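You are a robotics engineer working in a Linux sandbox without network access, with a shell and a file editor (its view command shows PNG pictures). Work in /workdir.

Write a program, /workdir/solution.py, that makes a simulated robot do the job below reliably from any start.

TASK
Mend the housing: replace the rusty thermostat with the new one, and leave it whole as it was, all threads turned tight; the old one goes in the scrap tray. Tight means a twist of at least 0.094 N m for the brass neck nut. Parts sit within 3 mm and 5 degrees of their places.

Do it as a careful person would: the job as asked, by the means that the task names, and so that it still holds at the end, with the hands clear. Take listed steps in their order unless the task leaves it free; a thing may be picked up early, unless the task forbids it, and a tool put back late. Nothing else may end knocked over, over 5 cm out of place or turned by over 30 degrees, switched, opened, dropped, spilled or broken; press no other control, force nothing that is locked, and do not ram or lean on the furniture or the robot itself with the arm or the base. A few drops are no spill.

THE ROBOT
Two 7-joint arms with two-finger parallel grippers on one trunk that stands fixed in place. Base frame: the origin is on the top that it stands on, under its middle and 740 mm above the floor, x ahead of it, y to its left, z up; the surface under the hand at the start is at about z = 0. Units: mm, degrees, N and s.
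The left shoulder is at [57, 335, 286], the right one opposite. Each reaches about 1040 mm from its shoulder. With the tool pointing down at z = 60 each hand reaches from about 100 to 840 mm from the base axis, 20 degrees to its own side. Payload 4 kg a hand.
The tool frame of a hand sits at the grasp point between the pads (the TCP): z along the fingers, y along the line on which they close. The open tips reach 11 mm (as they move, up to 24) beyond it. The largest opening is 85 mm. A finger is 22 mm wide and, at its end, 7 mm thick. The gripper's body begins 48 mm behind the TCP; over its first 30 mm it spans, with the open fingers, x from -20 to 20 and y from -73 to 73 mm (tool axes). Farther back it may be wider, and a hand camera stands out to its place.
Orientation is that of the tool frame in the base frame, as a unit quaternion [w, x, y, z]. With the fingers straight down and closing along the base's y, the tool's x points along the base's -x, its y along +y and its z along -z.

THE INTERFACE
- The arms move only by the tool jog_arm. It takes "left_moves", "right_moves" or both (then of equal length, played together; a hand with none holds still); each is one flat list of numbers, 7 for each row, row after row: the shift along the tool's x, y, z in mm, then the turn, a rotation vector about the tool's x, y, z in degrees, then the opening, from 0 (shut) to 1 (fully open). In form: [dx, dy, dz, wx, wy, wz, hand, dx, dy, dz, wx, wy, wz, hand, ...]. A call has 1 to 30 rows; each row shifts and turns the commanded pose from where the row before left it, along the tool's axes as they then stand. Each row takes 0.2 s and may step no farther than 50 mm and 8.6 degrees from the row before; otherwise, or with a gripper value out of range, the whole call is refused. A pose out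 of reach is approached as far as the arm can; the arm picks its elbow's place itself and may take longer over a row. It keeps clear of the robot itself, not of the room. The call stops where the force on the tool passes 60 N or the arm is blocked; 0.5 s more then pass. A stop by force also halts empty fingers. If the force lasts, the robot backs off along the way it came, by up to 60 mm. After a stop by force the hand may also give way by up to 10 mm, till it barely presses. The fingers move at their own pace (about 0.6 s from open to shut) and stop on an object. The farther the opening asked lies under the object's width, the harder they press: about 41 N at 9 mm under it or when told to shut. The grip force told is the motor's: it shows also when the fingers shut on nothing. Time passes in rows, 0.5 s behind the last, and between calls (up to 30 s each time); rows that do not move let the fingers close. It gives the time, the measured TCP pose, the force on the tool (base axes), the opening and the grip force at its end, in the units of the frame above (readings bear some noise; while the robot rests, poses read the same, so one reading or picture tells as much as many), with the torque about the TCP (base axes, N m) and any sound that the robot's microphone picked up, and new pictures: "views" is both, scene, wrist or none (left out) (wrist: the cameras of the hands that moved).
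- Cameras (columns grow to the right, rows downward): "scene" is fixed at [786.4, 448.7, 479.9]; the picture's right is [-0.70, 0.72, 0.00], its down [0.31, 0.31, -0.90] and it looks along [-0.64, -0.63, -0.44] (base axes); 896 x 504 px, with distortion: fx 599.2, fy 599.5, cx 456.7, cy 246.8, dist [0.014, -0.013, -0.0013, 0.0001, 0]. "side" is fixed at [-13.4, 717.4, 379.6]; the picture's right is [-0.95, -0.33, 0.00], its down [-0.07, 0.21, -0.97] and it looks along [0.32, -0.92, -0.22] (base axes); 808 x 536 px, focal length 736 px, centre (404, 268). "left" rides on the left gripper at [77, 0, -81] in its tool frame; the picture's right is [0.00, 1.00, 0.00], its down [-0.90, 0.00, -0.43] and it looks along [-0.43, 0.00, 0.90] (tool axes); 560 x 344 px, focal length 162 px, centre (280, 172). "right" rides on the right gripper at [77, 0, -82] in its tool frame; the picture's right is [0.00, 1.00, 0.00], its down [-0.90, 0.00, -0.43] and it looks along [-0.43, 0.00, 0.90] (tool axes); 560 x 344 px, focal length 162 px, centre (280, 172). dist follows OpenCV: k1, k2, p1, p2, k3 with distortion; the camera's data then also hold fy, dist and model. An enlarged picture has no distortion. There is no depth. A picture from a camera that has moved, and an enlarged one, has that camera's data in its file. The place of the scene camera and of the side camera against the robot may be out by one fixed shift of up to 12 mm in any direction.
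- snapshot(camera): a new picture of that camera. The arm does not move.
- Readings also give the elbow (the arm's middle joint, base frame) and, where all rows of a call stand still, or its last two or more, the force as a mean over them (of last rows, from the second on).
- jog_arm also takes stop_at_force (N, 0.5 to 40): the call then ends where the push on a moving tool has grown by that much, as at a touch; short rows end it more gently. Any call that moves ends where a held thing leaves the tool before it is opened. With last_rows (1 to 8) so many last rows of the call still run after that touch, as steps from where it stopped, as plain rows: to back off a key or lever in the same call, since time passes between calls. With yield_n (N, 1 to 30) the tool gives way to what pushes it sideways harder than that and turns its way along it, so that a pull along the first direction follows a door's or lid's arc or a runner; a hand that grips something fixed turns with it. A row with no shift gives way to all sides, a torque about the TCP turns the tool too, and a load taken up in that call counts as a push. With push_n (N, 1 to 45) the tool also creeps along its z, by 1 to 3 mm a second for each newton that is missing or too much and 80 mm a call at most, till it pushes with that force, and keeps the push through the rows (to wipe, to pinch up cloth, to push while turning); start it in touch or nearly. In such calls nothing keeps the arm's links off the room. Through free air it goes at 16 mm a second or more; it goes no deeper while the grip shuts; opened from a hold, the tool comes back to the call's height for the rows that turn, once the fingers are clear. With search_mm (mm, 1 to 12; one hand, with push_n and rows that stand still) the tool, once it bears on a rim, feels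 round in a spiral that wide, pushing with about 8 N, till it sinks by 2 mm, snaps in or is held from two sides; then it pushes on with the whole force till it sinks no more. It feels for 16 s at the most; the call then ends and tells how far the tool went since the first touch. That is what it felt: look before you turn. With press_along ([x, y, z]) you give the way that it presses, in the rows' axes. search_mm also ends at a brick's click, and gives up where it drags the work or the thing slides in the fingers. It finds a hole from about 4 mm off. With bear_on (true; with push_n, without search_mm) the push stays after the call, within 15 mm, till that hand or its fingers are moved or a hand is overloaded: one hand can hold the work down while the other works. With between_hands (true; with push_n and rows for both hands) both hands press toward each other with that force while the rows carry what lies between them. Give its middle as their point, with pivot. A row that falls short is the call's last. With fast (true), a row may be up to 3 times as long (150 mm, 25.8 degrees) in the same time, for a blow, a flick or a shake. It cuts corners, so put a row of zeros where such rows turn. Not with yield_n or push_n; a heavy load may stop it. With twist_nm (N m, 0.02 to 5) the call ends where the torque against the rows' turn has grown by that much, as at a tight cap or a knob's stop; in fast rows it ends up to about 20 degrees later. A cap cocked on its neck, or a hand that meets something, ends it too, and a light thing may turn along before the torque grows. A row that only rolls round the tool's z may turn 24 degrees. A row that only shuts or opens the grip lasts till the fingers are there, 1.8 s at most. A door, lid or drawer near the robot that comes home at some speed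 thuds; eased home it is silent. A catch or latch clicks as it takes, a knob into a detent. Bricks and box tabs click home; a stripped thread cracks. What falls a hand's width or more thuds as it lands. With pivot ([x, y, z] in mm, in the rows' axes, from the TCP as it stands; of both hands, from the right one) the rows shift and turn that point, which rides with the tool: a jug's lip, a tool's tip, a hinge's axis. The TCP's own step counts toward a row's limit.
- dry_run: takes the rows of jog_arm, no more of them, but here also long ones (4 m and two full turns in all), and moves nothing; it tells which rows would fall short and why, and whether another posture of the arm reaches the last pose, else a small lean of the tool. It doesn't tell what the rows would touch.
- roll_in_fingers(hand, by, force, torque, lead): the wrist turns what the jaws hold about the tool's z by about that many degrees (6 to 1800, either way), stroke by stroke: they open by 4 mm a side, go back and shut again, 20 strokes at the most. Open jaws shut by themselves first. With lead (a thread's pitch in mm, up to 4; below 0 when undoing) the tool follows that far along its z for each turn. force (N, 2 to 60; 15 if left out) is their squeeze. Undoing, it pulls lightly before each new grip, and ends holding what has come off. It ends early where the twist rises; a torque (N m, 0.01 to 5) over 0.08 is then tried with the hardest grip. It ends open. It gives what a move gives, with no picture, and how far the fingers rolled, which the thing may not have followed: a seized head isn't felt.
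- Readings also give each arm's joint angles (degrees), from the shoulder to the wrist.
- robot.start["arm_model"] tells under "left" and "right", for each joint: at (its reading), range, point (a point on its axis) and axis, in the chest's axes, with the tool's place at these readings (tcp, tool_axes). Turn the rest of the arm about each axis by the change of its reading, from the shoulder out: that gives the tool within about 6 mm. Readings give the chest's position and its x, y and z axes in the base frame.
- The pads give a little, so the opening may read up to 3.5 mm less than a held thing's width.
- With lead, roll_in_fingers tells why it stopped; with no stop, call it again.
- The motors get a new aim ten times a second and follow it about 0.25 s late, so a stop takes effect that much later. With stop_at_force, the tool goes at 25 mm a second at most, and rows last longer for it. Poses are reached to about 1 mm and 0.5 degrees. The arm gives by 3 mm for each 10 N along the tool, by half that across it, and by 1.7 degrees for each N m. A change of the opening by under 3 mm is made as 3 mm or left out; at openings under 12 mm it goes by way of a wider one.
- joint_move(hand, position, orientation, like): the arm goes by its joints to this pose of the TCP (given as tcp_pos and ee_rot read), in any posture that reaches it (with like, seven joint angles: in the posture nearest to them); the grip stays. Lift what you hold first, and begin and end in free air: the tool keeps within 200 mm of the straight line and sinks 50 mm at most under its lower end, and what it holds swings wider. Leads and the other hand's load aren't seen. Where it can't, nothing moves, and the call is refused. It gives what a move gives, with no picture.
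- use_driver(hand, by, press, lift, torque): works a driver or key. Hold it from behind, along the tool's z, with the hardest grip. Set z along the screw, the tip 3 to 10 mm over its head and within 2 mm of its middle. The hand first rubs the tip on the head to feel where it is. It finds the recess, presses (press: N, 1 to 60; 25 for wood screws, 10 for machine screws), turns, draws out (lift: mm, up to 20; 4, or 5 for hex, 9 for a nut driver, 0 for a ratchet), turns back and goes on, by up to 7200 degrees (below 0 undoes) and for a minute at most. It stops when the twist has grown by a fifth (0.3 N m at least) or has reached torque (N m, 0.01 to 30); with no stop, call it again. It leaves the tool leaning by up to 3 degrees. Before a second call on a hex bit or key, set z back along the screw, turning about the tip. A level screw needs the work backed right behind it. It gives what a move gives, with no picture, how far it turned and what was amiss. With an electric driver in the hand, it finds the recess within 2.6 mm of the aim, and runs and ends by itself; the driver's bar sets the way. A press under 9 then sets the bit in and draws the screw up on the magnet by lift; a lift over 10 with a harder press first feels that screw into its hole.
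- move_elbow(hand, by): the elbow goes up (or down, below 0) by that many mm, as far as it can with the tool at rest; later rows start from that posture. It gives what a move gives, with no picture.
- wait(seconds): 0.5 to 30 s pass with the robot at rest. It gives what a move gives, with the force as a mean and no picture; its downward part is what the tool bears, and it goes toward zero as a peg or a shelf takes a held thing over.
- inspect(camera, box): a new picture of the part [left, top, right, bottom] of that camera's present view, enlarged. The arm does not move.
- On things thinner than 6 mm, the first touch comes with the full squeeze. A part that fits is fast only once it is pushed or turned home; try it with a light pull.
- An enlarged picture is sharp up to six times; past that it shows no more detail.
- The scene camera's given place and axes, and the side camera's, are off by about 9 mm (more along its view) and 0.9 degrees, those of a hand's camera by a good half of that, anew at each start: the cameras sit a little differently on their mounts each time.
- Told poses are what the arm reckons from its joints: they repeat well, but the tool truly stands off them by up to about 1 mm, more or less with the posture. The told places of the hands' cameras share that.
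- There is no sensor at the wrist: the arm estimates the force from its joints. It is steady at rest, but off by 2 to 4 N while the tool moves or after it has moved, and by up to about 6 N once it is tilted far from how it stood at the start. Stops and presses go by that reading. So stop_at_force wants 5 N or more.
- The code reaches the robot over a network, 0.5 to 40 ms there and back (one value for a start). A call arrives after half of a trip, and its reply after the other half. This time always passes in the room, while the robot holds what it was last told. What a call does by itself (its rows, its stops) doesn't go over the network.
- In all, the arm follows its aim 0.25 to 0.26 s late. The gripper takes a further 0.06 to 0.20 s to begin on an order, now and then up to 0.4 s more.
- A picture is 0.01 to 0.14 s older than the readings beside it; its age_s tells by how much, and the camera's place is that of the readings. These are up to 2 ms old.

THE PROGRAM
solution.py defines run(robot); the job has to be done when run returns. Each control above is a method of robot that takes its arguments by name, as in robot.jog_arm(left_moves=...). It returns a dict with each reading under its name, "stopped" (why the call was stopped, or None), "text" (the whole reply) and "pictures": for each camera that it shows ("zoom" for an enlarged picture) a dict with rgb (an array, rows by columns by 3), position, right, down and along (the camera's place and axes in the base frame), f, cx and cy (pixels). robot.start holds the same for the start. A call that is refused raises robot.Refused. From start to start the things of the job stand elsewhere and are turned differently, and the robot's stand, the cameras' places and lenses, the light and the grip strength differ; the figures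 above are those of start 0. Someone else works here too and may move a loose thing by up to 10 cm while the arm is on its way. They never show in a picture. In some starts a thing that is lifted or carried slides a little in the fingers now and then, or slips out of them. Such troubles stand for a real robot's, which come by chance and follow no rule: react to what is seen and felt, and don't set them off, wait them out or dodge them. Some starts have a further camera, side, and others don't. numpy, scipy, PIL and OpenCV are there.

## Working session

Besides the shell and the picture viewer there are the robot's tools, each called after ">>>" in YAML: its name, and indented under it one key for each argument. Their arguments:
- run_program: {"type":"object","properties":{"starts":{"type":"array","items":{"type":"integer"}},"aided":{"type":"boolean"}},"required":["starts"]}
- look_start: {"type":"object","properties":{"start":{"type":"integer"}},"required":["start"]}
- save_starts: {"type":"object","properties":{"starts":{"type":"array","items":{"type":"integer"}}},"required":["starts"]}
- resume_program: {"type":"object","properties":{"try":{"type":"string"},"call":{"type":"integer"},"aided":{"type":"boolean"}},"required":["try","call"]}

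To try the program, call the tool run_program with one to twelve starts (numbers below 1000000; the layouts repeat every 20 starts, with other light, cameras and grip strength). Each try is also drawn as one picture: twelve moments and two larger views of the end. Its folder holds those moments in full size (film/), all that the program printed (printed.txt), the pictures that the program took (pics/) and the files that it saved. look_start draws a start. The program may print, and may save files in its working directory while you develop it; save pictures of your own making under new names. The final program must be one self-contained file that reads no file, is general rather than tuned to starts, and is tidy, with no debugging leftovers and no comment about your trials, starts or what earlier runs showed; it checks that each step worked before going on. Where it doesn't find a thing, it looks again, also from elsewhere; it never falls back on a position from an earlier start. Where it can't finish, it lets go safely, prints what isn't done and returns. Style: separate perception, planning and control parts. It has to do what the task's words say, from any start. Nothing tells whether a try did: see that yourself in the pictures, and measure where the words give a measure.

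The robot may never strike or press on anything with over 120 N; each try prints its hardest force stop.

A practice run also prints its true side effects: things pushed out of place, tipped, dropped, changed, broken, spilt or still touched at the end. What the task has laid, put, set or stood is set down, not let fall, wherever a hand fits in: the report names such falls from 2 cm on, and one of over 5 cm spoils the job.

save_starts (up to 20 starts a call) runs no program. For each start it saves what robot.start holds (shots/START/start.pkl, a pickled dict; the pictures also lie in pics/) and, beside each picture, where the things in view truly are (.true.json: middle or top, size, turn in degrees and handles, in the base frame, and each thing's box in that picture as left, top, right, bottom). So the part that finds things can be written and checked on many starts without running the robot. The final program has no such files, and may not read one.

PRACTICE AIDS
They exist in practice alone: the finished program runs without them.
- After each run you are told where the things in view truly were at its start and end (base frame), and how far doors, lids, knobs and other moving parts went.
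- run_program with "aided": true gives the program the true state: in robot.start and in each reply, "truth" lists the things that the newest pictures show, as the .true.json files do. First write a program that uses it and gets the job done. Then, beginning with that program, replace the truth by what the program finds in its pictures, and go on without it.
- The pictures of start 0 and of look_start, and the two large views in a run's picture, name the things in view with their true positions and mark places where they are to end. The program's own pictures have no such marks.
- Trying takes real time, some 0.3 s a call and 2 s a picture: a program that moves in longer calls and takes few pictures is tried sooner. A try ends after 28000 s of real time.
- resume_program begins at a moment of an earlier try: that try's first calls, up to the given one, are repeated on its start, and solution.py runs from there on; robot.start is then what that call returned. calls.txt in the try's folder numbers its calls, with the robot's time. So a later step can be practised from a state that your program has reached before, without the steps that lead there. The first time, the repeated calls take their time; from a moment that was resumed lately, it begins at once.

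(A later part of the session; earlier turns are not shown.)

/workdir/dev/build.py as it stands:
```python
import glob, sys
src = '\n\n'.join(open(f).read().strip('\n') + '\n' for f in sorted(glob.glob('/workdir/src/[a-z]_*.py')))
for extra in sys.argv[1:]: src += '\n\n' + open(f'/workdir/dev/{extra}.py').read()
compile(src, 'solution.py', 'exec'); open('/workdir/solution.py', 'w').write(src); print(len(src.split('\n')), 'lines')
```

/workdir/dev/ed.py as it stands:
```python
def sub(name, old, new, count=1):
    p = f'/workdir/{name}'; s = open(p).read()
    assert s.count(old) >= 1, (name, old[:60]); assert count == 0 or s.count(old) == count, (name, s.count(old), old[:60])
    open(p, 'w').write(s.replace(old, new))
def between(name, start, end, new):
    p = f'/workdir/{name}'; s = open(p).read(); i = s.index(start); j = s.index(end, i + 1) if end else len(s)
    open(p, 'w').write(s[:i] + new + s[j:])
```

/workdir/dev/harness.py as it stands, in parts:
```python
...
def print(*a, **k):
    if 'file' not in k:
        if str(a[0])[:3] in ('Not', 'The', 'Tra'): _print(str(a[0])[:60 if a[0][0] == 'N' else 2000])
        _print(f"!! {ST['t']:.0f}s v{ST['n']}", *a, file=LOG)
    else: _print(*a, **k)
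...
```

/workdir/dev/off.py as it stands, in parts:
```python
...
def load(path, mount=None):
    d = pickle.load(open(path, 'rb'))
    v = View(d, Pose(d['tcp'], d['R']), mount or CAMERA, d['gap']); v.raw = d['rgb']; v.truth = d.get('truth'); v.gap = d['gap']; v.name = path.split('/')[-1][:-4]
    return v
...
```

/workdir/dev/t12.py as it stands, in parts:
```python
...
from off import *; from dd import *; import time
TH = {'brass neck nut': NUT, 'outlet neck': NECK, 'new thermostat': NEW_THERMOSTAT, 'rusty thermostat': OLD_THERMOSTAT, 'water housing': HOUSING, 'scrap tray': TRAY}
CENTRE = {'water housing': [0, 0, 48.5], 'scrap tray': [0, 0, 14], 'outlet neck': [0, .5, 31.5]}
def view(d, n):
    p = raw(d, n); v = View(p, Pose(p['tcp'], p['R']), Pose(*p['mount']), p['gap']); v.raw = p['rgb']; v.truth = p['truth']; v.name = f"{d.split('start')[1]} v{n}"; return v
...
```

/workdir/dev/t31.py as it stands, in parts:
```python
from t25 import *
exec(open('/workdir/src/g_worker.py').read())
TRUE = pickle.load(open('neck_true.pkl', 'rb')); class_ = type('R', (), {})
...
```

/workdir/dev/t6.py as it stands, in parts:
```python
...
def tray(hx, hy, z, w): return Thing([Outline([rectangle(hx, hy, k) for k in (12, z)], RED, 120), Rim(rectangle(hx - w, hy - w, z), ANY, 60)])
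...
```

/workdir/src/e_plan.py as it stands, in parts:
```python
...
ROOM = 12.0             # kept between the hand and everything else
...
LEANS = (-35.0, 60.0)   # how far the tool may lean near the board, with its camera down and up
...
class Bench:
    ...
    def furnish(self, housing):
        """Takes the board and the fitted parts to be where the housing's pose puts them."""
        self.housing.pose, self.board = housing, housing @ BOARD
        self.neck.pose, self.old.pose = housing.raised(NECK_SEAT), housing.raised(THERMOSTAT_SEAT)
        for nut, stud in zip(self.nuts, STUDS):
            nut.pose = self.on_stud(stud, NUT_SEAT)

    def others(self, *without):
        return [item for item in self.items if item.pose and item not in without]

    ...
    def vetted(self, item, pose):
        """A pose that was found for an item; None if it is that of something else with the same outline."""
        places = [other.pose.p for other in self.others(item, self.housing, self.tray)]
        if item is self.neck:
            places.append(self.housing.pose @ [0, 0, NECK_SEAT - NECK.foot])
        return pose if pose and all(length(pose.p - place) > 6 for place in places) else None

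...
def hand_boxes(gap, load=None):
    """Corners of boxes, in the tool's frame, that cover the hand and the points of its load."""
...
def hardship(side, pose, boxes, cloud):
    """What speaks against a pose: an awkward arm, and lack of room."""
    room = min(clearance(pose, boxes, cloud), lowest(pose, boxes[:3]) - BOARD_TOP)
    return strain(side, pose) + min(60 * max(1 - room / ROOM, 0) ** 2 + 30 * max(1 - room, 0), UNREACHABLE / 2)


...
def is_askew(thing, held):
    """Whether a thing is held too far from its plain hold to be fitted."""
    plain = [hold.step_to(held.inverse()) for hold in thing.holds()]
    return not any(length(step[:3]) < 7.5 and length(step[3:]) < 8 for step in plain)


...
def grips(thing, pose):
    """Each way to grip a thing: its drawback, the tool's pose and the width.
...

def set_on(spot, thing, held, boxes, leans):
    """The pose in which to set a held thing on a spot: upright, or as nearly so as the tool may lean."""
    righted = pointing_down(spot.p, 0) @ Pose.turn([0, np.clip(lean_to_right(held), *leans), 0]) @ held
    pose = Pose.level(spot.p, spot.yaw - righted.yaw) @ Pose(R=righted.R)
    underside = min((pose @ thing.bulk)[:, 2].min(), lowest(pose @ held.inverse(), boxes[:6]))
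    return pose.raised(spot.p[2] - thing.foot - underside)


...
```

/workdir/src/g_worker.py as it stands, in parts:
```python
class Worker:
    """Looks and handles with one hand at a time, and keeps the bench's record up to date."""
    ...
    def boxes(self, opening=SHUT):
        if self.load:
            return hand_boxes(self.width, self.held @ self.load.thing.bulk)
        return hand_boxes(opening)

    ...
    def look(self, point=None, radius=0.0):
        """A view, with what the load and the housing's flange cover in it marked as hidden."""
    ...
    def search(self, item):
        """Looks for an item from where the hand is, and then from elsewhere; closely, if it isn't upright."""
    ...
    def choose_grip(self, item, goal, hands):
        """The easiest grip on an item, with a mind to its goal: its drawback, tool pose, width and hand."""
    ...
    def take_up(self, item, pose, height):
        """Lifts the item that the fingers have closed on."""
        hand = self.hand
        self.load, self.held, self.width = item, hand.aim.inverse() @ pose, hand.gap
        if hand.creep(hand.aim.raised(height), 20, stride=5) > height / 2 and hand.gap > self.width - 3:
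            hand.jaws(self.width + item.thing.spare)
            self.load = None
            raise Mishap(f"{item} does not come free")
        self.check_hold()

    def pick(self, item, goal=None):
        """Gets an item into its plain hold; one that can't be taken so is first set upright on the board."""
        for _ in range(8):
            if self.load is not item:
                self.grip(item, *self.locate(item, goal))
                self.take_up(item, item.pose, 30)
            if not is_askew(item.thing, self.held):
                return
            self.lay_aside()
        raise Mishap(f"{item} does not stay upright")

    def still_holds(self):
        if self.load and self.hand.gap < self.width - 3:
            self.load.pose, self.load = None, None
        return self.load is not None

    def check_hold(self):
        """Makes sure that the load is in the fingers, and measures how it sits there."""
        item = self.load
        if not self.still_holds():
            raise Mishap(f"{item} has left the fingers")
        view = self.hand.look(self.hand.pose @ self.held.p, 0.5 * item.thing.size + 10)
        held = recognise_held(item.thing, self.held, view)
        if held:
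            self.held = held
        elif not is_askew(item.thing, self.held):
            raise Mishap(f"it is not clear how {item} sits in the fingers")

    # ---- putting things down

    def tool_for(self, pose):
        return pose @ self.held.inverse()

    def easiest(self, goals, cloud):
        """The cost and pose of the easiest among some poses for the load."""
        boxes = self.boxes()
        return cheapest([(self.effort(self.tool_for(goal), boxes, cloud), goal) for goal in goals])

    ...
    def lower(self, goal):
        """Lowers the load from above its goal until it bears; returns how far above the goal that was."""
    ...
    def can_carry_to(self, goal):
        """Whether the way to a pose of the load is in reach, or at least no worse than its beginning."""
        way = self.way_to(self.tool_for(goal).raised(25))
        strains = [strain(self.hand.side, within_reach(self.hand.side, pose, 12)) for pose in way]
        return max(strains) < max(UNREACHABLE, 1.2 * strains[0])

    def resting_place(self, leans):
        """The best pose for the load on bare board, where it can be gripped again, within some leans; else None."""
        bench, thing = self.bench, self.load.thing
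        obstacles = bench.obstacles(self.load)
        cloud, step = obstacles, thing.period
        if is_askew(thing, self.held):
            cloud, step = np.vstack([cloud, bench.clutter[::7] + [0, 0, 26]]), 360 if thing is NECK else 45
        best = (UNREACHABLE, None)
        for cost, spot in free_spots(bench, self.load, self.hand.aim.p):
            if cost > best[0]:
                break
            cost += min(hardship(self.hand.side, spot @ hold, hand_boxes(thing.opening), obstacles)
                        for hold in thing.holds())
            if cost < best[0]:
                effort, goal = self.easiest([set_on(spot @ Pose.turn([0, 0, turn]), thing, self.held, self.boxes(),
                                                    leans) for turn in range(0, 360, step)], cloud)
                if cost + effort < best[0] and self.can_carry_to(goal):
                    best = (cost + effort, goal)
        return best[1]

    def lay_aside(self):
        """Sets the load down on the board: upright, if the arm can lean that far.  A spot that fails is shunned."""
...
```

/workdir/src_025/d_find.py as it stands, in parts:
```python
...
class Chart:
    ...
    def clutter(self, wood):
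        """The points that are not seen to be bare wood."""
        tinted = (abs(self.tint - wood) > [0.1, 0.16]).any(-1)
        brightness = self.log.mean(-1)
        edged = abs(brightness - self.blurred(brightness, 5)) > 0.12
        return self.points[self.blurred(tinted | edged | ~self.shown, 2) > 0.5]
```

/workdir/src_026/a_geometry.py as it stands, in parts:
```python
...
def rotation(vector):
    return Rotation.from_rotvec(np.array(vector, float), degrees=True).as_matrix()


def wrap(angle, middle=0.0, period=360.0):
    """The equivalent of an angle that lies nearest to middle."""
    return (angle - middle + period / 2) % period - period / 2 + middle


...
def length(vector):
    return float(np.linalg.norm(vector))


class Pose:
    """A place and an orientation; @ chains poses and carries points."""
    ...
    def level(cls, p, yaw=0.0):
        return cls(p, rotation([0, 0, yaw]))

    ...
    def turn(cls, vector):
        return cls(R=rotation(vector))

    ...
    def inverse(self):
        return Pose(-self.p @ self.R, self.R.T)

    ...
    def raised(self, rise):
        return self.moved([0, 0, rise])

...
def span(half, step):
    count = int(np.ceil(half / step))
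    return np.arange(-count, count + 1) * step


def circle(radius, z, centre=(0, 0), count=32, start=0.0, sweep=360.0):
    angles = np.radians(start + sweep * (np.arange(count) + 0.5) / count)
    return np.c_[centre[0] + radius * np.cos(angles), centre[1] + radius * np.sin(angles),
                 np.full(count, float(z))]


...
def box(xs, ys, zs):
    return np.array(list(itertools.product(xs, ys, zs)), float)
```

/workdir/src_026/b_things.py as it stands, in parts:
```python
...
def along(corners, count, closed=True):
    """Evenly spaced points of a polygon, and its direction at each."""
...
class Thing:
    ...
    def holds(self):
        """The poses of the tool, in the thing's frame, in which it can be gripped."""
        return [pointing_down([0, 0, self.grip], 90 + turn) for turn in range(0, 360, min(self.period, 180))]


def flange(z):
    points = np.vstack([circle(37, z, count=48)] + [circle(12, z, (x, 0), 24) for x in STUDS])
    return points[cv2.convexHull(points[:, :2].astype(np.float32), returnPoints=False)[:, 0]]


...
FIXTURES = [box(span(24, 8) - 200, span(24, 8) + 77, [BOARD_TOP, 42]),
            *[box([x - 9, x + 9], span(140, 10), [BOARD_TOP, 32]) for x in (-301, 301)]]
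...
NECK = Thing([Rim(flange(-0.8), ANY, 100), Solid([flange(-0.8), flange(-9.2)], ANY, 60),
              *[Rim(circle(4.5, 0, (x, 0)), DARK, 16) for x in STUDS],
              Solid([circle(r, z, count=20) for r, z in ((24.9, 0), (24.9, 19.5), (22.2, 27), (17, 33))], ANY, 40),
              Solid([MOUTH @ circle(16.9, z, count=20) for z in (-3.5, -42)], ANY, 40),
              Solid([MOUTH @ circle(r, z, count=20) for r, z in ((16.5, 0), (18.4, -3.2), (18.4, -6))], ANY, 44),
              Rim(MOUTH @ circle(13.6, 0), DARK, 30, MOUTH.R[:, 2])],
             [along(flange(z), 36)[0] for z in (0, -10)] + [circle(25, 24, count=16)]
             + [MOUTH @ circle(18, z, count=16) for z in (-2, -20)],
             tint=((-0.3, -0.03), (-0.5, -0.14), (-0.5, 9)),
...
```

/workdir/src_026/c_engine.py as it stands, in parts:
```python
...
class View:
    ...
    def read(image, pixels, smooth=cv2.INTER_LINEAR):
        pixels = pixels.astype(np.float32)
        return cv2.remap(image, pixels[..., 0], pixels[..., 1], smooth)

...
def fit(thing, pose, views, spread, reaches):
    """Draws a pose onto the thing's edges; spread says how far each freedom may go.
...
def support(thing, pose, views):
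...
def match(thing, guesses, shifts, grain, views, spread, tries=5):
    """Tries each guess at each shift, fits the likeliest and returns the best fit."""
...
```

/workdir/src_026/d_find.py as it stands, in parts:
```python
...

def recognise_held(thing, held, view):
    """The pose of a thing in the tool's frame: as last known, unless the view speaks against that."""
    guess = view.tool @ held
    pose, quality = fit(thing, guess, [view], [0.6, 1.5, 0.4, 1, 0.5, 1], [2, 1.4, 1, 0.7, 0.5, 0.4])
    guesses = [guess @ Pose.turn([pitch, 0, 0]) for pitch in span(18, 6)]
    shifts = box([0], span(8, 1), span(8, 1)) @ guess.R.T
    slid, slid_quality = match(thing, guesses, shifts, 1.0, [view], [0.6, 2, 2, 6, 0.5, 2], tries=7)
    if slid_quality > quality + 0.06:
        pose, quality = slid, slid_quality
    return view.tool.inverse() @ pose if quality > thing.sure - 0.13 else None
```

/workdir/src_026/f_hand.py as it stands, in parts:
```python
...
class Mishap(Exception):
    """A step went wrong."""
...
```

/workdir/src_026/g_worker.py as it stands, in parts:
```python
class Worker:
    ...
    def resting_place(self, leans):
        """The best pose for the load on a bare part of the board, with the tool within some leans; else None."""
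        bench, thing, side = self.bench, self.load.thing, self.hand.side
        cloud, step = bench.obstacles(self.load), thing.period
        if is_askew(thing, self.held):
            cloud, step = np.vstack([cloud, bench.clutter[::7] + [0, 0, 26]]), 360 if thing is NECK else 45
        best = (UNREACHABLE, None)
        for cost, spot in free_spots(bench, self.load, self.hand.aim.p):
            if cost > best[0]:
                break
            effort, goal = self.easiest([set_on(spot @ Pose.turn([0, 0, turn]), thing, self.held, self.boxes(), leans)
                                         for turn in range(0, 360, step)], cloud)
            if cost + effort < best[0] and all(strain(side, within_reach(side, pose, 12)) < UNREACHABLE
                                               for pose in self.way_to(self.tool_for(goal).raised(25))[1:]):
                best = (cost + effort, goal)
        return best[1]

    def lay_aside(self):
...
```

```bash
cd /workdir && cat > dev/t33.py <<'E'
# held fits from the plain hold as prior
from t12 import *; import re
from multiprocessing import Pool
name = {'neck': 'outlet neck', 'nut': 'brass neck nut', 'new': 'new thermostat', 'old': 'rusty thermostat'}[sys.argv[1]]; th = TH[name]
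def old_held(thing, held, view):
    guess = view.tool @ held
    pose, quality = fit(thing, guess, [view], [0.6, 1.5, 0.4, 1, 0.5, 1], [2, 1.4, 1, 0.7, 0.5, 0.4])
    guesses = [guess @ Pose.turn([pitch, 0, 0]) for pitch in span(18, 6)]
    shifts = box([0], span(8, 1), span(8, 1)) @ guess.R.T
    slid, slid_quality = match(thing, guesses, shifts, 1.0, [view], [0.6, 2, 2, 6, 0.5, 2], tries=7)
    if slid_quality > quality + 0.06: pose, quality = slid, slid_quality
    return view.tool.inverse() @ pose if quality > thing.sure - 0.13 else None
cases = []
for f in sorted(glob.glob('/workdir/runs/02[12356789]_start*/log.txt')):
    for l in open(f):
        m = re.search(rf'v(\d+) held {name} (\w+) q(\S+) \[([^]]*)\] yaw (\S+) tilt (\S+).*truetilt (\d+)', l)
        if m and int(m[7]) < 27: cases.append((f[:-8], int(m[1]), m[2], float(m[3]), float(m[5]), np.array(m[4].split(), float)))
def one(c):
    d, n, ok, q, yaw, p = c; v = view(d, n)
    held = min((h.inverse() for h in th.holds()), key=lambda h: abs(wrap((v.tool @ h).yaw - yaw)))
    if v.tool.tilt < 176 or length((v.tool @ held).p - p) > 12: return None
    t = min((t for t in v.truth if t['name'] == name and 'centre' in t), key=lambda t: length(p - t['centre'])); out = []
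    for f in (old_held, recognise_held):
        t0 = time.time(); h = f(th, held, v)
        if h: P = v.tool @ h; out.append((support(th, P, [v]), P @ CENTRE.get(name, [0, 0, 0]) - t['centre'], P.tilt, is_askew(th, h), time.time() - t0))
        else: out.append(None)
    return c, t['tilt'], out
step = int(sys.argv[2]) if len(sys.argv) > 2 else 1
cases = [c for i, c in enumerate(cases) if i % step == 0 or c[3] < .6]
R = [r for r in Pool(12).map(one, cases) if r]; print(len(R))
for k in (0, 1):
    E = np.array([np.r_[o[k][1], o[k][2] - tt, o[k][4]] for c, tt, o in R if o[k]])
    print('none', sum(o[k] is None for _, _, o in R), 'askew', sum(bool(o[k] and o[k][3]) for _, _, o in R), 'rms', np.sqrt((E ** 2).mean(0)), 'max', abs(E).max(0))
fm = lambda o: 'NONE' if not o else f'q{o[0]:.2f} {o[1].round(1)} t{o[2]:.1f} {"A" * o[3]}'
for c, tt, o in R:
    if not o[1] or not o[0] or length(o[1][1] - o[0][1]) > .7 or length(o[1][1]) > 2.5: print(c[0][-12:], c[1], 'tt', tt, '|', fm(o[0]), '|', fm(o[1]))
E
cat > /tmp/e.py <<'E'
import sys; sys.path.insert(0,'dev')
from ed import *
between('src/d_find.py','def recognise_held(',None,'''def recognise_held(thing, held, view):
    """The pose of a thing in the tool's frame: as last known, unless the view shows that it has slid or rolled."""
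    guess = view.tool @ held
    best = fit(thing, guess, [view], [0.6, 1.5, 0.4, 1, 0.5, 1], [2, 1.4, 1, 0.7, 0.5, 0.4])
    shifts = box(span(10, 1), [0], span(10, 1)) @ view.tool.R.T
    for rolls, play in (([0], 0.5), ([-4, 4], 3)):
        turns = [rotation(view.tool.R @ turn) for turn in box(rolls, span(24, 6), [0])]
        guesses = [Pose(guess.p, turn @ guess.R) for turn in turns]
        pose, quality = match(thing, guesses, shifts, 1.0, [view], [0.3 + play / 2, 2, 2, 6, play, 2], tries=9)
        if quality > best[1] + 0.06:
            best = pose, quality
    return view.tool.inverse() @ best[0] if best[1] > thing.sure - 0.13 else None
''')
E
python /tmp/e.py; nproc; cd dev; OMP_NUM_THREADS=1 timeout 560 python t33.py neck 4 | cut -c1-150 | tail -60
```

```text
2
204
none 15 askew 5 rms [0.85 0.68 1.25 0.82 1.41] max [5.02 3.88 5.57 4.39 2.07]
none 2 askew 6 rms [0.7  0.82 1.23 0.75 5.19] max [2.88 4.61 6.97 4.09 7.08]
025_start602 71 tt 4 | q0.52 [-3.1  1.3  4.6] t0.2  | q0.72 [-1.4 -0.  -0. ] t3.8 
025_start615 120 tt 4 | q0.53 [-0.1  3.9 -4.2] t8.3 A | q0.60 [ 1.1  3.  -1.5] t8.1 
026_start605 133 tt 3 | q0.51 [-0.4 -2.6 -3.9] t0.2  | q0.63 [ 0.8 -2.2 -2.8] t3.9 
026_start606 138 tt 4 | q0.48 [ 2.3  1.  -4.3] t1.8 A | q0.72 [ 0.7 -0.2 -0. ] t3.5 
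026_start606 139 tt 3 | q0.48 [ 5.   1.  -5.6] t3.9 A | q0.65 [ 0.6  0.1 -0.5] t3.1 
026_start606 144 tt 4 | q0.51 [2.8 1.1 4.6] t4.7  | q0.54 [-2.9  0.9 -5.8] t0.9 A
026_start609 141 tt 24 | NONE | NONE
026_start609 142 tt 25 | NONE | NONE
026_start610 212 tt 2 | q0.74 [0.5 0.2 0. ] t2.4  | q0.58 [ 1.2  0.2 -0.4] t1.3 
026_start619 184 tt 15 | NONE | q0.63 [-0.9 -1.9  4.5] t13.8 A
026_start622 94 tt 2 | q0.57 [-1.6  0.1 -1.5] t0.3  | q0.72 [-0.6 -0.8  0.2] t2.5 
027_start605 72 tt 4 | q0.51 [-0.6 -3.5 -5. ] t0.4 A | q0.59 [ 1.1 -2.3 -2.3] t4.9 
027_start605 73 tt 4 | NONE | q0.61 [-2.  -1.1 -0.1] t3.7 
027_start605 117 tt 4 | NONE | q0.52 [ 0.4 -4.6 -0.1] t6.9 
027_start605 119 tt 4 | NONE | q0.49 [-0.8 -2.8 -6.2] t0.7 A
027_start605 121 tt 4 | NONE | q0.51 [-0.9 -3.6 -7. ] t0.8 A
027_start605 122 tt 4 | NONE | q0.52 [-2.3 -0.9 -1.6] t3.9 
027_start605 124 tt 4 | NONE | q0.50 [-1.  -3.2 -6.1] t0.4 A
027_start605 126 tt 4 | NONE | q0.50 [-1.1 -3.6 -5.7] t0.5 A
027_start605 127 tt 4 | NONE | q0.70 [ 0.2  0.9 -0.4] t3.9 
027_start606 184 tt 4 | NONE | q0.71 [-0.1 -0.2 -0.3] t3.4 
027_start606 185 tt 3 | q0.52 [ 2.3 -0.9  3.4] t0.3  | q0.75 [ 1.   0.3 -0.2] t2.8 
027_start610 61 tt 4 | q0.50 [ 1.2 -1.7  4.2] t0.2  | q0.71 [-0.2 -0.4 -0.2] t3.6 
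027_start610 62 tt 4 | NONE | q0.69 [-0.2  0.3 -0.9] t3.4 
027_start610 63 tt 3 | NONE | q0.72 [ 0.5 -0.3 -0.5] t3.1 
027_start610 64 tt 3 | q0.51 [ 1.7 -1.3  3.9] t0.4  | q0.58 [-2.4  0.7 -0.8] t6.1 
027_start610 96 tt 4 | NONE | q0.76 [ 0.1 -0.3 -0.8] t3.5 
027_start610 97 tt 3 | q0.47 [-3.8 -0.8 -4.8] t7.4 A | q0.73 [ 0.8  0.4 -0.4] t3.2 
```

```bash
cd /workdir && cat > /tmp/e.py <<'E'
import sys; sys.path.insert(0,'dev')
from ed import *
sub('src/d_find.py','''    for rolls, play in (([0], 0.5), ([-4, 4], 3)):
''','''    for rolls, play in [([0], 0.5)] + [([-4, 4], 3)] * (thing is NECK):   # only a round part rolls between the pads
''')
sub('src/e_plan.py','''length(step[3:]) < 8 for step in plain)''','''length(step[3:]) < 8 and abs(step[3]) < 2.5 for step in plain)''')
sub('src/e_plan.py','''        places = [other.pose.p for other in self.others(item, self.housing, self.tray)]
''','''        places = [other.pose.p for other in self.others(item, self.housing, self.tray)
                  if other.thing.size >= item.thing.size]
''')
sub('src/b_things.py','''             [along(flange(z), 36)[0] for z in (0, -10)] + [circle(25, 24, count=16)]
''','''             [along(flange(z), 36)[0] for z in (0, -10)] + [0.7 * along(flange(-7), 20)[0], circle(25, 24, count=16)]
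''')
sub('src/e_plan.py','''def set_on(spot,''','''def regrip_cost(side, thing, pose, cloud):
    """What speaks against gripping a thing again in a pose; roundabout grips count for much."""
    return min(3 * drawback + hardship(side, tool, hand_boxes(width + thing.spare), cloud)
               for drawback, tool, width in grips(thing, pose))


def set_on(spot,''')
sub('src/g_worker.py','''            raise Mishap(f"{item} does not come free")
        self.check_hold()
''','''            raise Mishap(f"{item} does not come free")
''')
sub('src/g_worker.py','''            if not is_askew(item.thing, self.held):
                return
            self.lay_aside()''','''            if self.check_hold():
                return
            self.lay_aside()''')
between('src/g_worker.py','    def check_hold(self):','    # ---- putting','''    def check_hold(self):
        """Makes sure that the load is in the fingers, and measures it there; True if it shows in its plain hold."""
        item = self.load
        if not self.still_holds():
            raise Mishap(f"{item} has left the fingers")
        view = self.hand.look(self.hand.pose @ self.held.p, 0.5 * item.thing.size + 10)
        held = recognise_held(item.thing, self.held, view)
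        self.held = held or self.held
        return held is not None and not is_askew(item.thing, held)

''')
sub('src/g_worker.py','''        self.check_hold()
        if not -13 < self.lower(goal) < (11 if is_askew(self.load.thing, self.held) else 6):
''','''        slack = 6 if self.check_hold() else 11
        if not -13 < self.lower(goal) < slack:
''')
sub('src/g_worker.py','''        self.check_hold()
        if is_askew(self.load.thing, self.held):
            raise Mishap(f"{self.load} has slid''','''        if not self.check_hold():
            raise Mishap(f"{self.load} has slid''')
between('src/g_worker.py','''            cost += min(hardship(self.hand.side, spot @ hold''','        return best[1]','''            effort, goal = self.easiest([set_on(spot @ Pose.turn([0, 0, turn]), thing, self.held, self.boxes(), leans)
                                         for turn in range(0, 360, step)], cloud)
            if cost + effort < best[0]:
                cost += effort + regrip_cost(self.hand.side, thing, spot if goal.tilt < 70 else goal, obstacles)
                if cost < best[0] and self.can_carry_to(goal):
                    best = (cost, goal)
''')
E
python /tmp/e.py; awk 'length>120' src/*; cat > dev/t34.py <<'E'
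# resting places for nominal and askew holds: choice and time
from t25 import *
exec(open('/workdir/src/g_worker.py').read())
TRUE = pickle.load(open('neck_true.pkl', 'rb')); class_ = type('R', (), {})
done = set()
for d, n, g, t, H in C:
    if not t: continue
    key = (d, tuple(t['centre']), t['tilt'])
    if key in done: continue
    done.add(key); r = class_(); r.start = pickle.load(open(f'/workdir/shots/{int(d[-3:]) % 20}/start.pkl', 'rb')); r.start.setdefault('stopped', None)
    w = Worker(r); b = w.bench; b.furnish(H); b.tray.pose = b.board @ Pose([205, 50, 12]); nuts = iter(b.nuts)
    for x in b.nuts: x.pose = None
    for x in raw(d, n)['truth']:
        if x['name'] == 'new thermostat': b.new.pose = Pose.level(x['centre'], x['yaw'])
        if 'nut' in x['name']: next(nuts).pose = Pose.level(x['centre'], x['yaw'])
    b.clutter = np.vstack([x.bulk for x in b.others(b.neck)] + [b.board @ f for f in FIXTURES]); b.clutter[:, 2] = 12
    b.neck.pose = Pose(*TRUE[key][:2]); out = f"{d[-3:]} t{t['tilt']}"
    try:
        for k in range(4):
            dr, tool, width, hand = w.choose_grip(b.neck, None, w.hands); out += f' | {hand.side[0]} d{dr:.0f}'
            if not dr: break
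            w.hand = hand; hand.aim = tool.raised(30); hand.gap = width; w.load, w.held, w.width = b.neck, tool.inverse() @ b.neck.pose, width
            t0 = time.time(); goal = w.resting_place(LEANS) or w.resting_place((0, 0)); w.load = None
            if not goal: out += ' NO ROOM'; break
            out += f' -> {goal.p[:2].round()} t{goal.tilt:.0f} {time.time() - t0:.0f}s'
            b.neck.pose = goal if goal.tilt > 65 else Pose.level([*goal.p[:2], 22], goal.yaw)
    except Mishap as m: out += str(m)
    print(out, flush=True)
E
cd dev; OMP_NUM_THREADS=1 timeout 570 python t34.py | cut -c1-170
```

```text
400 t121 | l d95 -> [365. -55.] t45 0s | l d0
404 t89 | l d48 -> [380. -24.] t0 1s | l d0
405 t19 | l d0
405 t18 | l d0
405 t13 | l d0
409 t88 | l d48 -> [515. 116.] t0 0s | l d0
419 t121 | r d91 -> [624. -50.] t47 0s | r d0
600 t88 | l d56 -> [366. -55.] t13 0s | l d0
601 t101 | l d58 -> [379. -41.] t11 1s | l d0
602 t7 | l d0
602 t101 | l d51 -> [444. -40.] t0 1s | l d0
604 t101 | l d51 -> [364. 111.] t0 1s | l d0
605 t89 | l d58 -> [335. -35.] t14 0s | l d0
605 t88 | l d48 -> [320. -65.] t0 1s | l d0
605 t98 | l d55 -> [335.  -5.] t7 0s | l d0
605 t89 | l d48 -> [335. -50.] t0 1s | l d0
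606 t101 | l d59 -> [430. -26.] t12 0s | l d0
608 t10 | l d0
608 t101 | l d57 -> [365. -40.] t10 0s | l d0
608 t89 | l d57 -> [381. -39.] t14 0s | l d0
609 t89 | l d48 -> [455. 115.] t0 0s | l d0
610 t89 | l d130 -> [249.  10.] t90 1s | l d59 -> [204.  -5.] t15 0s | l d0
613 t90 | l d48 -> [379. -10.] t0 1s | l d0
615 t102 | l d58 -> [380. -40.] t10 0s | l d0
615 t89 | l d48 -> [380. -25.] t0 1s | l d0
619 t19 | l d0
619 t139 | r d130 -> [341. 131.] t90 1s | r d48 -> [190. -19.] t0 0s | r d0
```

```bash
cd /workdir
cd dev && OMP_NUM_THREADS=1 python t22.py | grep -vc "out l d0.*rus l d0.*new l d0"; cd .. && python dev/build.py && python -m pyflakes solution.py 2>/dev/null; python -c "import solution" && cp -r src src_028
```

```text
0
1785 lines
```

>>> run_program:
  starts: [512,513,514,515,516,517,518,519,525,528,529,531]

```text
start 512: the program ran to its end; ended at 782 s after 372 calls; force stops 0; side effects: none; picture: runs/028_start512/film.png
truly, at the start (base frame, mm): new thermostat middle [415.0, 298.0, 35.0], turned 102.0 degrees; outlet neck middle [218.0, 20.0, 107.0], turned -90.0 degrees; brass neck nut middle [217.0, 75.0, 81.0], turned -90.0 degrees; brass neck nut middle [217.0, -35.0, 81.0], turned -90.0 degrees; scrap tray top [340.0, -185.0, 16.0], turned -90.0 degrees; thermostat leaflet middle [550.0, 20.0, 133.0], turned -90.0 degrees; scrap tray middle [340.0, -185.0, 26.0], turned -90.0 degrees; thermostat job board middle [290.0, 20.0, 20.0], turned -90.0 degrees; water housing middle [217.0, 20.0, 49.0], turned -90.0 degrees
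truly, at the end (base frame, mm): new thermostat middle [218.0, 19.0, 59.0], turned 90.0 degrees; outlet neck middle [218.0, 20.0, 107.0], turned -90.0 degrees; brass neck nut middle [217.0, 75.0, 81.0], turned -51.0 degrees; brass neck nut middle [217.0, -35.0, 81.0], turned -41.0 degrees; rusty thermostat middle [339.0, -185.0, 39.0], turned -90.0 degrees; scrap tray top [340.0, -185.0, 16.0], turned -90.0 degrees; water housing middle [217.0, 20.0, 49.0], turned -90.0 degrees; thermostat leaflet middle [550.0, 20.0, 133.0], turned -90.0 degrees; thermostat job board middle [290.0, 20.0, 20.0], turned -90.0 degrees
the first nut: 0.26 N m, -0.5 mm above its seat
the second nut: 0.28 N m, 0.0 mm above its seat
The housing is mended.

start 513: the program ran to its end; ended at 796 s after 388 calls; force stops 0; side effects: none; picture: runs/028_start513/film.png
truly, at the start (base frame, mm): new thermostat middle [346.0, 51.0, 35.0], turned 98.0 degrees; outlet neck middle [218.0, 20.0, 107.0], turned -90.0 degrees; brass neck nut middle [217.0, 75.0, 81.0], turned -90.0 degrees; brass neck nut middle [217.0, -35.0, 81.0], turned -90.0 degrees; scrap tray top [340.0, -185.0, 16.0], turned -90.0 degrees; thermostat leaflet middle [555.0, 18.0, 133.0], turned -89.0 degrees; scrap tray middle [340.0, -185.0, 26.0], turned -90.0 degrees; thermostat job board middle [290.0, 20.0, 20.0], turned -90.0 degrees; water housing middle [217.0, 20.0, 49.0], turned -90.0 degrees
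truly, at the end (base frame, mm): new thermostat middle [217.0, 21.0, 59.0], turned 90.0 degrees; outlet neck middle [218.0, 19.0, 107.0], turned -90.0 degrees; brass neck nut middle [217.0, 75.0, 81.0], turned 5.0 degrees; brass neck nut middle [217.0, -35.0, 81.0], turned -45.0 degrees; rusty thermostat middle [340.0, -186.0, 39.0], turned -90.0 degrees; scrap tray top [340.0, -185.0, 16.0], turned -90.0 degrees; water housing middle [217.0, 20.0, 49.0], turned -90.0 degrees; thermostat leaflet middle [555.0, 18.0, 133.0], turned -89.0 degrees; thermostat job board middle [290.0, 20.0, 20.0], turned -90.0 degrees
While trying to fit the new thermostat: stopped in row 13 (left hand): the held thing left the tool
the first nut: 0.39 N m, 0.1 mm above its seat
the second nut: 0.31 N m, 0.3 mm above its seat
The housing is mended.

start 514: the program ran to its end; ended at 915 s after 423 calls; force stops 0; side effects: none; picture: runs/028_start514/film.png
truly, at the start (base frame, mm): new thermostat middle [433.0, 94.0, 35.0], turned 154.0 degrees; outlet neck middle [430.0, -32.0, 107.0], turned 0.0 degrees; brass neck nut middle [375.0, -33.0, 81.0], turned 0.0 degrees; brass neck nut middle [485.0, -33.0, 81.0], turned 0.0 degrees; scrap tray top [635.0, 90.0, 16.0], turned 0.0 degrees; thermostat leaflet middle [430.0, 300.0, 133.0], turned 0.0 degrees; thermostat job board middle [430.0, 40.0, 20.0], turned 0.0 degrees; water housing middle [430.0, -33.0, 49.0], turned 0.0 degrees; scrap tray middle [635.0, 90.0, 26.0], turned 0.0 degrees
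truly, at the end (base frame, mm): new thermostat middle [430.0, -33.0, 59.0], turned -180.0 degrees; outlet neck middle [430.0, -33.0, 107.0], turned 0.0 degrees; brass neck nut middle [375.0, -33.0, 82.0], turned 47.0 degrees; brass neck nut middle [485.0, -33.0, 82.0], turned 117.0 degrees; rusty thermostat middle [636.0, 89.0, 39.0], turned 0.0 degrees; scrap tray top [635.0, 90.0, 16.0], turned 0.0 degrees; water housing middle [430.0, -33.0, 49.0], turned 0.0 degrees; thermostat leaflet middle [430.0, 300.0, 133.0], turned 0.0 degrees; thermostat job board middle [430.0, 40.0, 20.0], turned 0.0 degrees
truly, parts that move: exhaust camshaft turns from 0 (shut) to 360 (open) degrees: -0 at the start, -0 to -0 on the way, -0 at the end
the first nut: 0.18 N m, 0.1 mm above its seat
the second nut: 0.10 N m, -0.3 mm above its seat
The housing is mended.

start 515: the program ran to its end; ended at 908 s after 496 calls; force stops 0; side effects: none; picture: runs/028_start515/film.png
truly, at the start (base frame, mm): new thermostat middle [436.0, 287.0, 35.0], turned 103.0 degrees; outlet neck middle [218.0, 20.0, 107.0], turned -90.0 degrees; brass neck nut middle [217.0, 75.0, 81.0], turned -90.0 degrees; brass neck nut middle [217.0, -35.0, 81.0], turned -90.0 degrees; scrap tray top [340.0, -185.0, 16.0], turned -90.0 degrees; thermostat leaflet middle [550.0, 20.0, 133.0], turned -90.0 degrees; scrap tray middle [340.0, -185.0, 26.0], turned -90.0 degrees; thermostat job board middle [290.0, 20.0, 20.0], turned -90.0 degrees; water housing middle [217.0, 20.0, 49.0], turned -90.0 degrees
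truly, at the end (base frame, mm): new thermostat middle [217.0, 20.0, 59.0], turned 90.0 degrees; outlet neck middle [218.0, 20.0, 107.0], turned -90.0 degrees; brass neck nut middle [217.0, 75.0, 82.0], turned -47.0 degrees; brass neck nut middle [217.0, -35.0, 81.0], turned -37.0 degrees; rusty thermostat middle [339.0, -185.0, 39.0], turned -90.0 degrees; scrap tray top [340.0, -185.0, 16.0], turned -90.0 degrees; water housing middle [217.0, 20.0, 49.0], turned -90.0 degrees; thermostat leaflet middle [550.0, 20.0, 133.0], turned -90.0 degrees; thermostat job board middle [290.0, 20.0, 20.0], turned -90.0 degrees
While trying to screw the first nut on: the nut does not follow the fingers
While trying to screw the second nut on: the nut does not follow the fingers
the first nut: 0.28 N m, -0.1 mm above its seat
the second nut: 0.22 N m, 0.1 mm above its seat
The housing is mended.

start 516: the program ran to its end; ended at 996 s after 475 calls; force stops 0; side effects: none; picture: runs/028_start516/film.png
truly, at the start (base frame, mm): new thermostat middle [390.0, 266.0, 36.0], turned 171.0 degrees; outlet neck middle [268.0, 20.0, 107.0], turned -90.0 degrees; brass neck nut middle [267.0, 75.0, 81.0], turned -90.0 degrees; brass neck nut middle [267.0, -35.0, 81.0], turned -90.0 degrees; scrap tray top [390.0, -185.0, 16.0], turned -90.0 degrees; scrap tray middle [390.0, -185.0, 26.0], turned -90.0 degrees; water housing middle [267.0, 20.0, 49.0], turned -90.0 degrees; thermostat leaflet middle [600.0, 20.0, 133.0], turned -90.0 degrees; thermostat job board middle [340.0, 20.0, 20.0], turned -90.0 degrees
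truly, at the end (base frame, mm): new thermostat middle [268.0, 20.0, 59.0], turned -90.0 degrees; outlet neck middle [268.0, 20.0, 107.0], turned -90.0 degrees; brass neck nut middle [267.0, 75.0, 82.0], turned -40.0 degrees; brass neck nut middle [267.0, -35.0, 81.0], turned -158.0 degrees; rusty thermostat middle [390.0, -186.0, 39.0], turned -90.0 degrees; scrap tray top [390.0, -185.0, 16.0], turned -90.0 degrees; water housing middle [267.0, 20.0, 49.0], turned -90.0 degrees; thermostat leaflet middle [600.0, 20.0, 133.0], turned -90.0 degrees; thermostat job board middle [340.0, 20.0, 20.0], turned -90.0 degrees
While trying to fit the new thermostat: stopped in row 16 (left hand): the held thing left the tool
While trying to fit the new thermostat: the new thermostat has left the fingers
While trying to fit the outlet neck: the outlet neck has slid in the fingers
the first nut: 0.21 N m, 0.0 mm above its seat
the second nut: 0.29 N m, 0.3 mm above its seat
The housing is mended.

start 517: the program ran to its end; ended at 773 s after 369 calls; force stops 0; side effects: none; picture: runs/028_start517/film.png
truly, at the start (base frame, mm): new thermostat middle [408.0, 222.0, 36.0], turned -77.0 degrees; outlet neck middle [218.0, 20.0, 107.0], turned -90.0 degrees; brass neck nut middle [217.0, 75.0, 81.0], turned -90.0 degrees; brass neck nut middle [217.0, -35.0, 81.0], turned -90.0 degrees; scrap tray top [340.0, -185.0, 16.0], turned -90.0 degrees; scrap tray middle [340.0, -185.0, 26.0], turned -90.0 degrees; thermostat leaflet middle [550.0, 20.0, 133.0], turned -90.0 degrees; water housing middle [217.0, 20.0, 49.0], turned -90.0 degrees; thermostat job board middle [290.0, 20.0, 20.0], turned -90.0 degrees
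truly, at the end (base frame, mm): new thermostat middle [217.0, 21.0, 59.0], turned -90.0 degrees; outlet neck middle [218.0, 19.0, 107.0], turned -90.0 degrees; brass neck nut middle [217.0, 75.0, 82.0], turned -45.0 degrees; brass neck nut middle [217.0, -35.0, 82.0], turned -34.0 degrees; rusty thermostat middle [340.0, -186.0, 39.0], turned -90.0 degrees; scrap tray top [340.0, -185.0, 16.0], turned -90.0 degrees; water housing middle [217.0, 20.0, 49.0], turned -90.0 degrees; thermostat leaflet middle [550.0, 20.0, 133.0], turned -90.0 degrees; thermostat job board middle [290.0, 20.0, 20.0], turned -90.0 degrees
the first nut: 0.17 N m, -0.3 mm above its seat
the second nut: 0.22 N m, -0.3 mm above its seat
The housing is mended.

start 518: the program ran to its end; ended at 786 s after 377 calls; force stops 0; side effects: none; picture: runs/028_start518/film.png
truly, at the start (base frame, mm): new thermostat middle [380.0, 72.0, 35.0], turned -109.0 degrees; outlet neck middle [218.0, 20.0, 107.0], turned -90.0 degrees; brass neck nut middle [217.0, 75.0, 81.0], turned -90.0 degrees; brass neck nut middle [217.0, -35.0, 81.0], turned -90.0 degrees; scrap tray top [340.0, -185.0, 16.0], turned -90.0 degrees; thermostat leaflet middle [550.0, 109.0, 133.0], turned -90.0 degrees; scrap tray middle [340.0, -185.0, 26.0], turned -90.0 degrees; thermostat job board middle [290.0, 20.0, 20.0], turned -90.0 degrees; water housing middle [217.0, 20.0, 49.0], turned -90.0 degrees
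truly, at the end (base frame, mm): new thermostat middle [217.0, 20.0, 59.0], turned -90.0 degrees; outlet neck middle [217.0, 21.0, 107.0], turned -90.0 degrees; brass neck nut middle [217.0, 75.0, 82.0], turned 15.0 degrees; brass neck nut middle [216.0, -35.0, 82.0], turned -35.0 degrees; rusty thermostat middle [340.0, -186.0, 39.0], turned -90.0 degrees; scrap tray top [340.0, -185.0, 16.0], turned -90.0 degrees; water housing middle [217.0, 20.0, 49.0], turned -90.0 degrees; thermostat job board middle [290.0, 20.0, 20.0], turned -90.0 degrees; thermostat leaflet middle [550.0, 109.0, 133.0], turned -90.0 degrees
the first nut: 0.12 N m, -0.2 mm above its seat
the second nut: 0.26 N m, 0.0 mm above its seat
The housing is mended.

start 519: the program ran to its end; ended at 801 s after 372 calls; force stops 0; side effects: none; picture: runs/028_start519/film.png
truly, at the start (base frame, mm): new thermostat middle [415.0, 89.0, 35.0], turned 131.0 degrees; outlet neck middle [430.0, -32.0, 107.0], turned 0.0 degrees; brass neck nut middle [375.0, -33.0, 81.0], turned 0.0 degrees; brass neck nut middle [485.0, -33.0, 81.0], turned 0.0 degrees; scrap tray top [635.0, 90.0, 16.0], turned 0.0 degrees; water housing middle [430.0, -33.0, 49.0], turned 0.0 degrees; thermostat leaflet middle [411.0, 303.0, 133.0], turned 0.0 degrees; thermostat job board middle [430.0, 40.0, 20.0], turned 0.0 degrees
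truly, at the end (base frame, mm): new thermostat middle [430.0, -33.0, 59.0], turned 180.0 degrees; outlet neck middle [430.0, -33.0, 107.0], turned 0.0 degrees; brass neck nut middle [375.0, -34.0, 81.0], turned 35.0 degrees; brass neck nut middle [485.0, -34.0, 81.0], turned 46.0 degrees; rusty thermostat middle [636.0, 90.0, 39.0], turned 0.0 degrees; scrap tray top [635.0, 90.0, 16.0], turned 0.0 degrees; water housing middle [430.0, -34.0, 49.0], turned 0.0 degrees; thermostat leaflet middle [411.0, 303.0, 133.0], turned 0.0 degrees; thermostat job board middle [430.0, 40.0, 20.0], turned 0.0 degrees
the first nut: 0.42 N m, -0.0 mm above its seat
the second nut: 0.38 N m, 0.2 mm above its seat
The housing is mended.

start 525: the program ran to its end; ended at 783 s after 374 calls; force stops 0; side effects: none; picture: runs/028_start525/film.png
truly, at the start (base frame, mm): new thermostat middle [457.0, 110.0, 35.0], turned 35.0 degrees; outlet neck middle [530.0, -32.0, 107.0], turned 0.0 degrees; brass neck nut middle [475.0, -33.0, 81.0], turned 0.0 degrees; brass neck nut middle [585.0, -33.0, 81.0], turned 0.0 degrees; scrap tray top [735.0, 90.0, 16.0], turned 0.0 degrees; thermostat leaflet middle [493.0, 306.0, 133.0], turned 0.0 degrees; water housing middle [530.0, -33.0, 49.0], turned 0.0 degrees; thermostat job board middle [530.0, 40.0, 20.0], turned 0.0 degrees
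truly, at the end (base frame, mm): new thermostat middle [530.0, -33.0, 59.0], turned 0.0 degrees; outlet neck middle [530.0, -33.0, 107.0], turned 0.0 degrees; brass neck nut middle [474.0, -33.0, 82.0], turned 106.0 degrees; brass neck nut middle [584.0, -33.0, 82.0], turned 116.0 degrees; rusty thermostat middle [722.0, 90.0, 39.0], turned 0.0 degrees; scrap tray top [735.0, 90.0, 16.0], turned 0.0 degrees; water housing middle [529.0, -33.0, 49.0], turned 0.0 degrees; thermostat job board middle [530.0, 40.0, 20.0], turned 0.0 degrees; thermostat leaflet middle [493.0, 306.0, 133.0], turned 0.0 degrees
the first nut: 0.17 N m, -0.0 mm above its seat
the second nut: 0.18 N m, -0.3 mm above its seat
The housing is mended.

start 528: the program ran to its end; ended at 875 s after 423 calls; force stops 0; side effects: none; picture: runs/028_start528/film.png
truly, at the start (base frame, mm): new thermostat middle [379.0, 122.0, 35.0], turned -115.0 degrees; outlet neck middle [218.0, 20.0, 107.0], turned -90.0 degrees; brass neck nut middle [217.0, 75.0, 81.0], turned -90.0 degrees; brass neck nut middle [217.0, -35.0, 81.0], turned -90.0 degrees; scrap tray top [340.0, -185.0, 16.0], turned -90.0 degrees; thermostat leaflet middle [553.0, -34.0, 133.0], turned -90.0 degrees; scrap tray middle [340.0, -185.0, 26.0], turned -90.0 degrees; thermostat job board middle [290.0, 20.0, 20.0], turned -90.0 degrees; water housing middle [217.0, 20.0, 49.0], turned -90.0 degrees
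truly, at the end (base frame, mm): new thermostat middle [217.0, 20.0, 59.0], turned -90.0 degrees; outlet neck middle [218.0, 20.0, 107.0], turned -90.0 degrees; brass neck nut middle [217.0, 75.0, 81.0], turned -54.0 degrees; brass neck nut middle [217.0, -35.0, 81.0], turned -164.0 degrees; rusty thermostat middle [340.0, -186.0, 39.0], turned -90.0 degrees; scrap tray top [340.0, -185.0, 16.0], turned -90.0 degrees; water housing middle [217.0, 20.0, 49.0], turned -90.0 degrees; thermostat job board middle [290.0, 20.0, 20.0], turned -90.0 degrees; thermostat leaflet middle [553.0, -34.0, 133.0], turned -90.0 degrees
While trying to fit the new thermostat: the new thermostat has left the fingers
the first nut: 0.37 N m, 0.3 mm above its seat
the second nut: 0.38 N m, 0.4 mm above its seat
The housing is mended.

start 529: the program ran to its end; ended at 781 s after 370 calls; force stops 0; side effects: none; picture: runs/028_start529/film.png
truly, at the start (base frame, mm): new thermostat middle [262.0, 58.0, 35.0], turned -148.0 degrees; outlet neck middle [530.0, -32.0, 107.0], turned 0.0 degrees; brass neck nut middle [475.0, -33.0, 81.0], turned 0.0 degrees; brass neck nut middle [585.0, -33.0, 81.0], turned 0.0 degrees; scrap tray top [735.0, 90.0, 16.0], turned 0.0 degrees; thermostat leaflet middle [530.0, 300.0, 133.0], turned 0.0 degrees; water housing middle [530.0, -33.0, 49.0], turned 0.0 degrees
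truly, at the end (base frame, mm): new thermostat middle [530.0, -33.0, 59.0], turned -180.0 degrees; outlet neck middle [529.0, -33.0, 107.0], turned 0.0 degrees; brass neck nut middle [475.0, -33.0, 82.0], turned 44.0 degrees; brass neck nut middle [585.0, -33.0, 82.0], turned 114.0 degrees; rusty thermostat middle [723.0, 89.0, 39.0], turned 0.0 degrees; scrap tray top [735.0, 90.0, 16.0], turned 0.0 degrees; water housing middle [530.0, -33.0, 49.0], turned 0.0 degrees; thermostat leaflet middle [530.0, 300.0, 133.0], turned 0.0 degrees; thermostat job board middle [530.0, 40.0, 20.0], turned 0.0 degrees
the first nut: 0.23 N m, -0.2 mm above its seat
the second nut: 0.28 N m, -0.0 mm above its seat
The housing is mended.

start 531: the program ran to its end; ended at 824 s after 433 calls; force stops 0; side effects: none; picture: runs/028_start531/film.png
truly, at the start (base frame, mm): new thermostat middle [397.0, 285.0, 35.0], turned -162.0 degrees; outlet neck middle [218.0, 20.0, 107.0], turned -90.0 degrees; brass neck nut middle [217.0, 75.0, 81.0], turned -90.0 degrees; brass neck nut middle [217.0, -35.0, 81.0], turned -90.0 degrees; scrap tray top [340.0, -185.0, 16.0], turned -90.0 degrees; thermostat leaflet middle [550.0, 20.0, 133.0], turned -90.0 degrees; scrap tray middle [340.0, -185.0, 26.0], turned -90.0 degrees; water housing middle [217.0, 20.0, 49.0], turned -90.0 degrees; thermostat job board middle [290.0, 20.0, 20.0], turned -90.0 degrees
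truly, at the end (base frame, mm): new thermostat middle [217.0, 20.0, 59.0], turned 90.0 degrees; outlet neck middle [217.0, 19.0, 107.0], turned -90.0 degrees; brass neck nut middle [217.0, 75.0, 82.0], turned -48.0 degrees; brass neck nut middle [217.0, -35.0, 81.0], turned -38.0 degrees; rusty thermostat middle [339.0, -186.0, 39.0], turned -90.0 degrees; scrap tray top [340.0, -185.0, 16.0], turned -90.0 degrees; water housing middle [217.0, 20.0, 49.0], turned -90.0 degrees; thermostat leaflet middle [550.0, 20.0, 133.0], turned -90.0 degrees; thermostat job board middle [290.0, 20.0, 20.0], turned -90.0 degrees
While trying to screw the first nut on: the nut does not follow the fingers
the first nut: 0.21 N m, 0.2 mm above its seat
the second nut: 0.26 N m, 0.3 mm above its seat
The housing is mended.
```

```bash
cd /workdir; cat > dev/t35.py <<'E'
import re,glob,numpy as np
R=[]
for f in sorted(glob.glob('/workdir/runs/0*_start*/log.txt')):
    F=None
    for l in open(f):
        m=re.search(r'jaws 0 gap (\S+) force (\S+)',l)
        if m: g,F=float(m[1]),float(m[2])
        m=re.search(r'holding_twist (\S+)',l)
        if m: R.append((F,g,float(m[1])))
R=np.array(R); print(len(R))
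for lo in range(18,46,4):
    s=R[(R[:,0]>=lo)&(R[:,0]<lo+4)]
    if len(s): print(lo,len(s),'gap',s[:,1].mean().round(1),'twist',s[:,2].mean().round(3),'sd',s[:,2].std().round(3),'min',s[:,2].min())
A=np.c_[R[:,0],np.ones(len(R))]; c=np.linalg.lstsq(A,R[:,2],rcond=None)[0]; print(c,(A@c-R[:,2]).std())
E
python dev/t35.py; for s in 514 518 517 525; do grep -io "finger_force[^a-z]*" runs/028_start$s/calls.txt | tail -1; done; tail -5 runs/028_start514/calls.txt | cut -c1-200; ls runs/028_start514
```

```text
68
18 5 gap 14.1 twist 0.178 sd 0.042 min 0.11
22 11 gap 14.0 twist 0.213 sd 0.034 min 0.16
26 10 gap 13.9 twist 0.272 sd 0.042 min 0.18
30 8 gap 14.1 twist 0.228 sd 0.028 min 0.18
34 16 gap 14.1 twist 0.351 sd 0.066 min 0.2
38 12 gap 14.0 twist 0.34 sd 0.032 min 0.29
42 6 gap 14.1 twist 0.353 sd 0.05 min 0.3
[0.00814263 0.0215456 ] 0.05200240431838271
419 913.8 s move_elbow
420 913.8 s snapshot
421 913.9 s inspect
422 914.0 s inspect
423 915.3 s jog_arm
calls.txt
film
film.png
pics
printed.txt
solution.py
```

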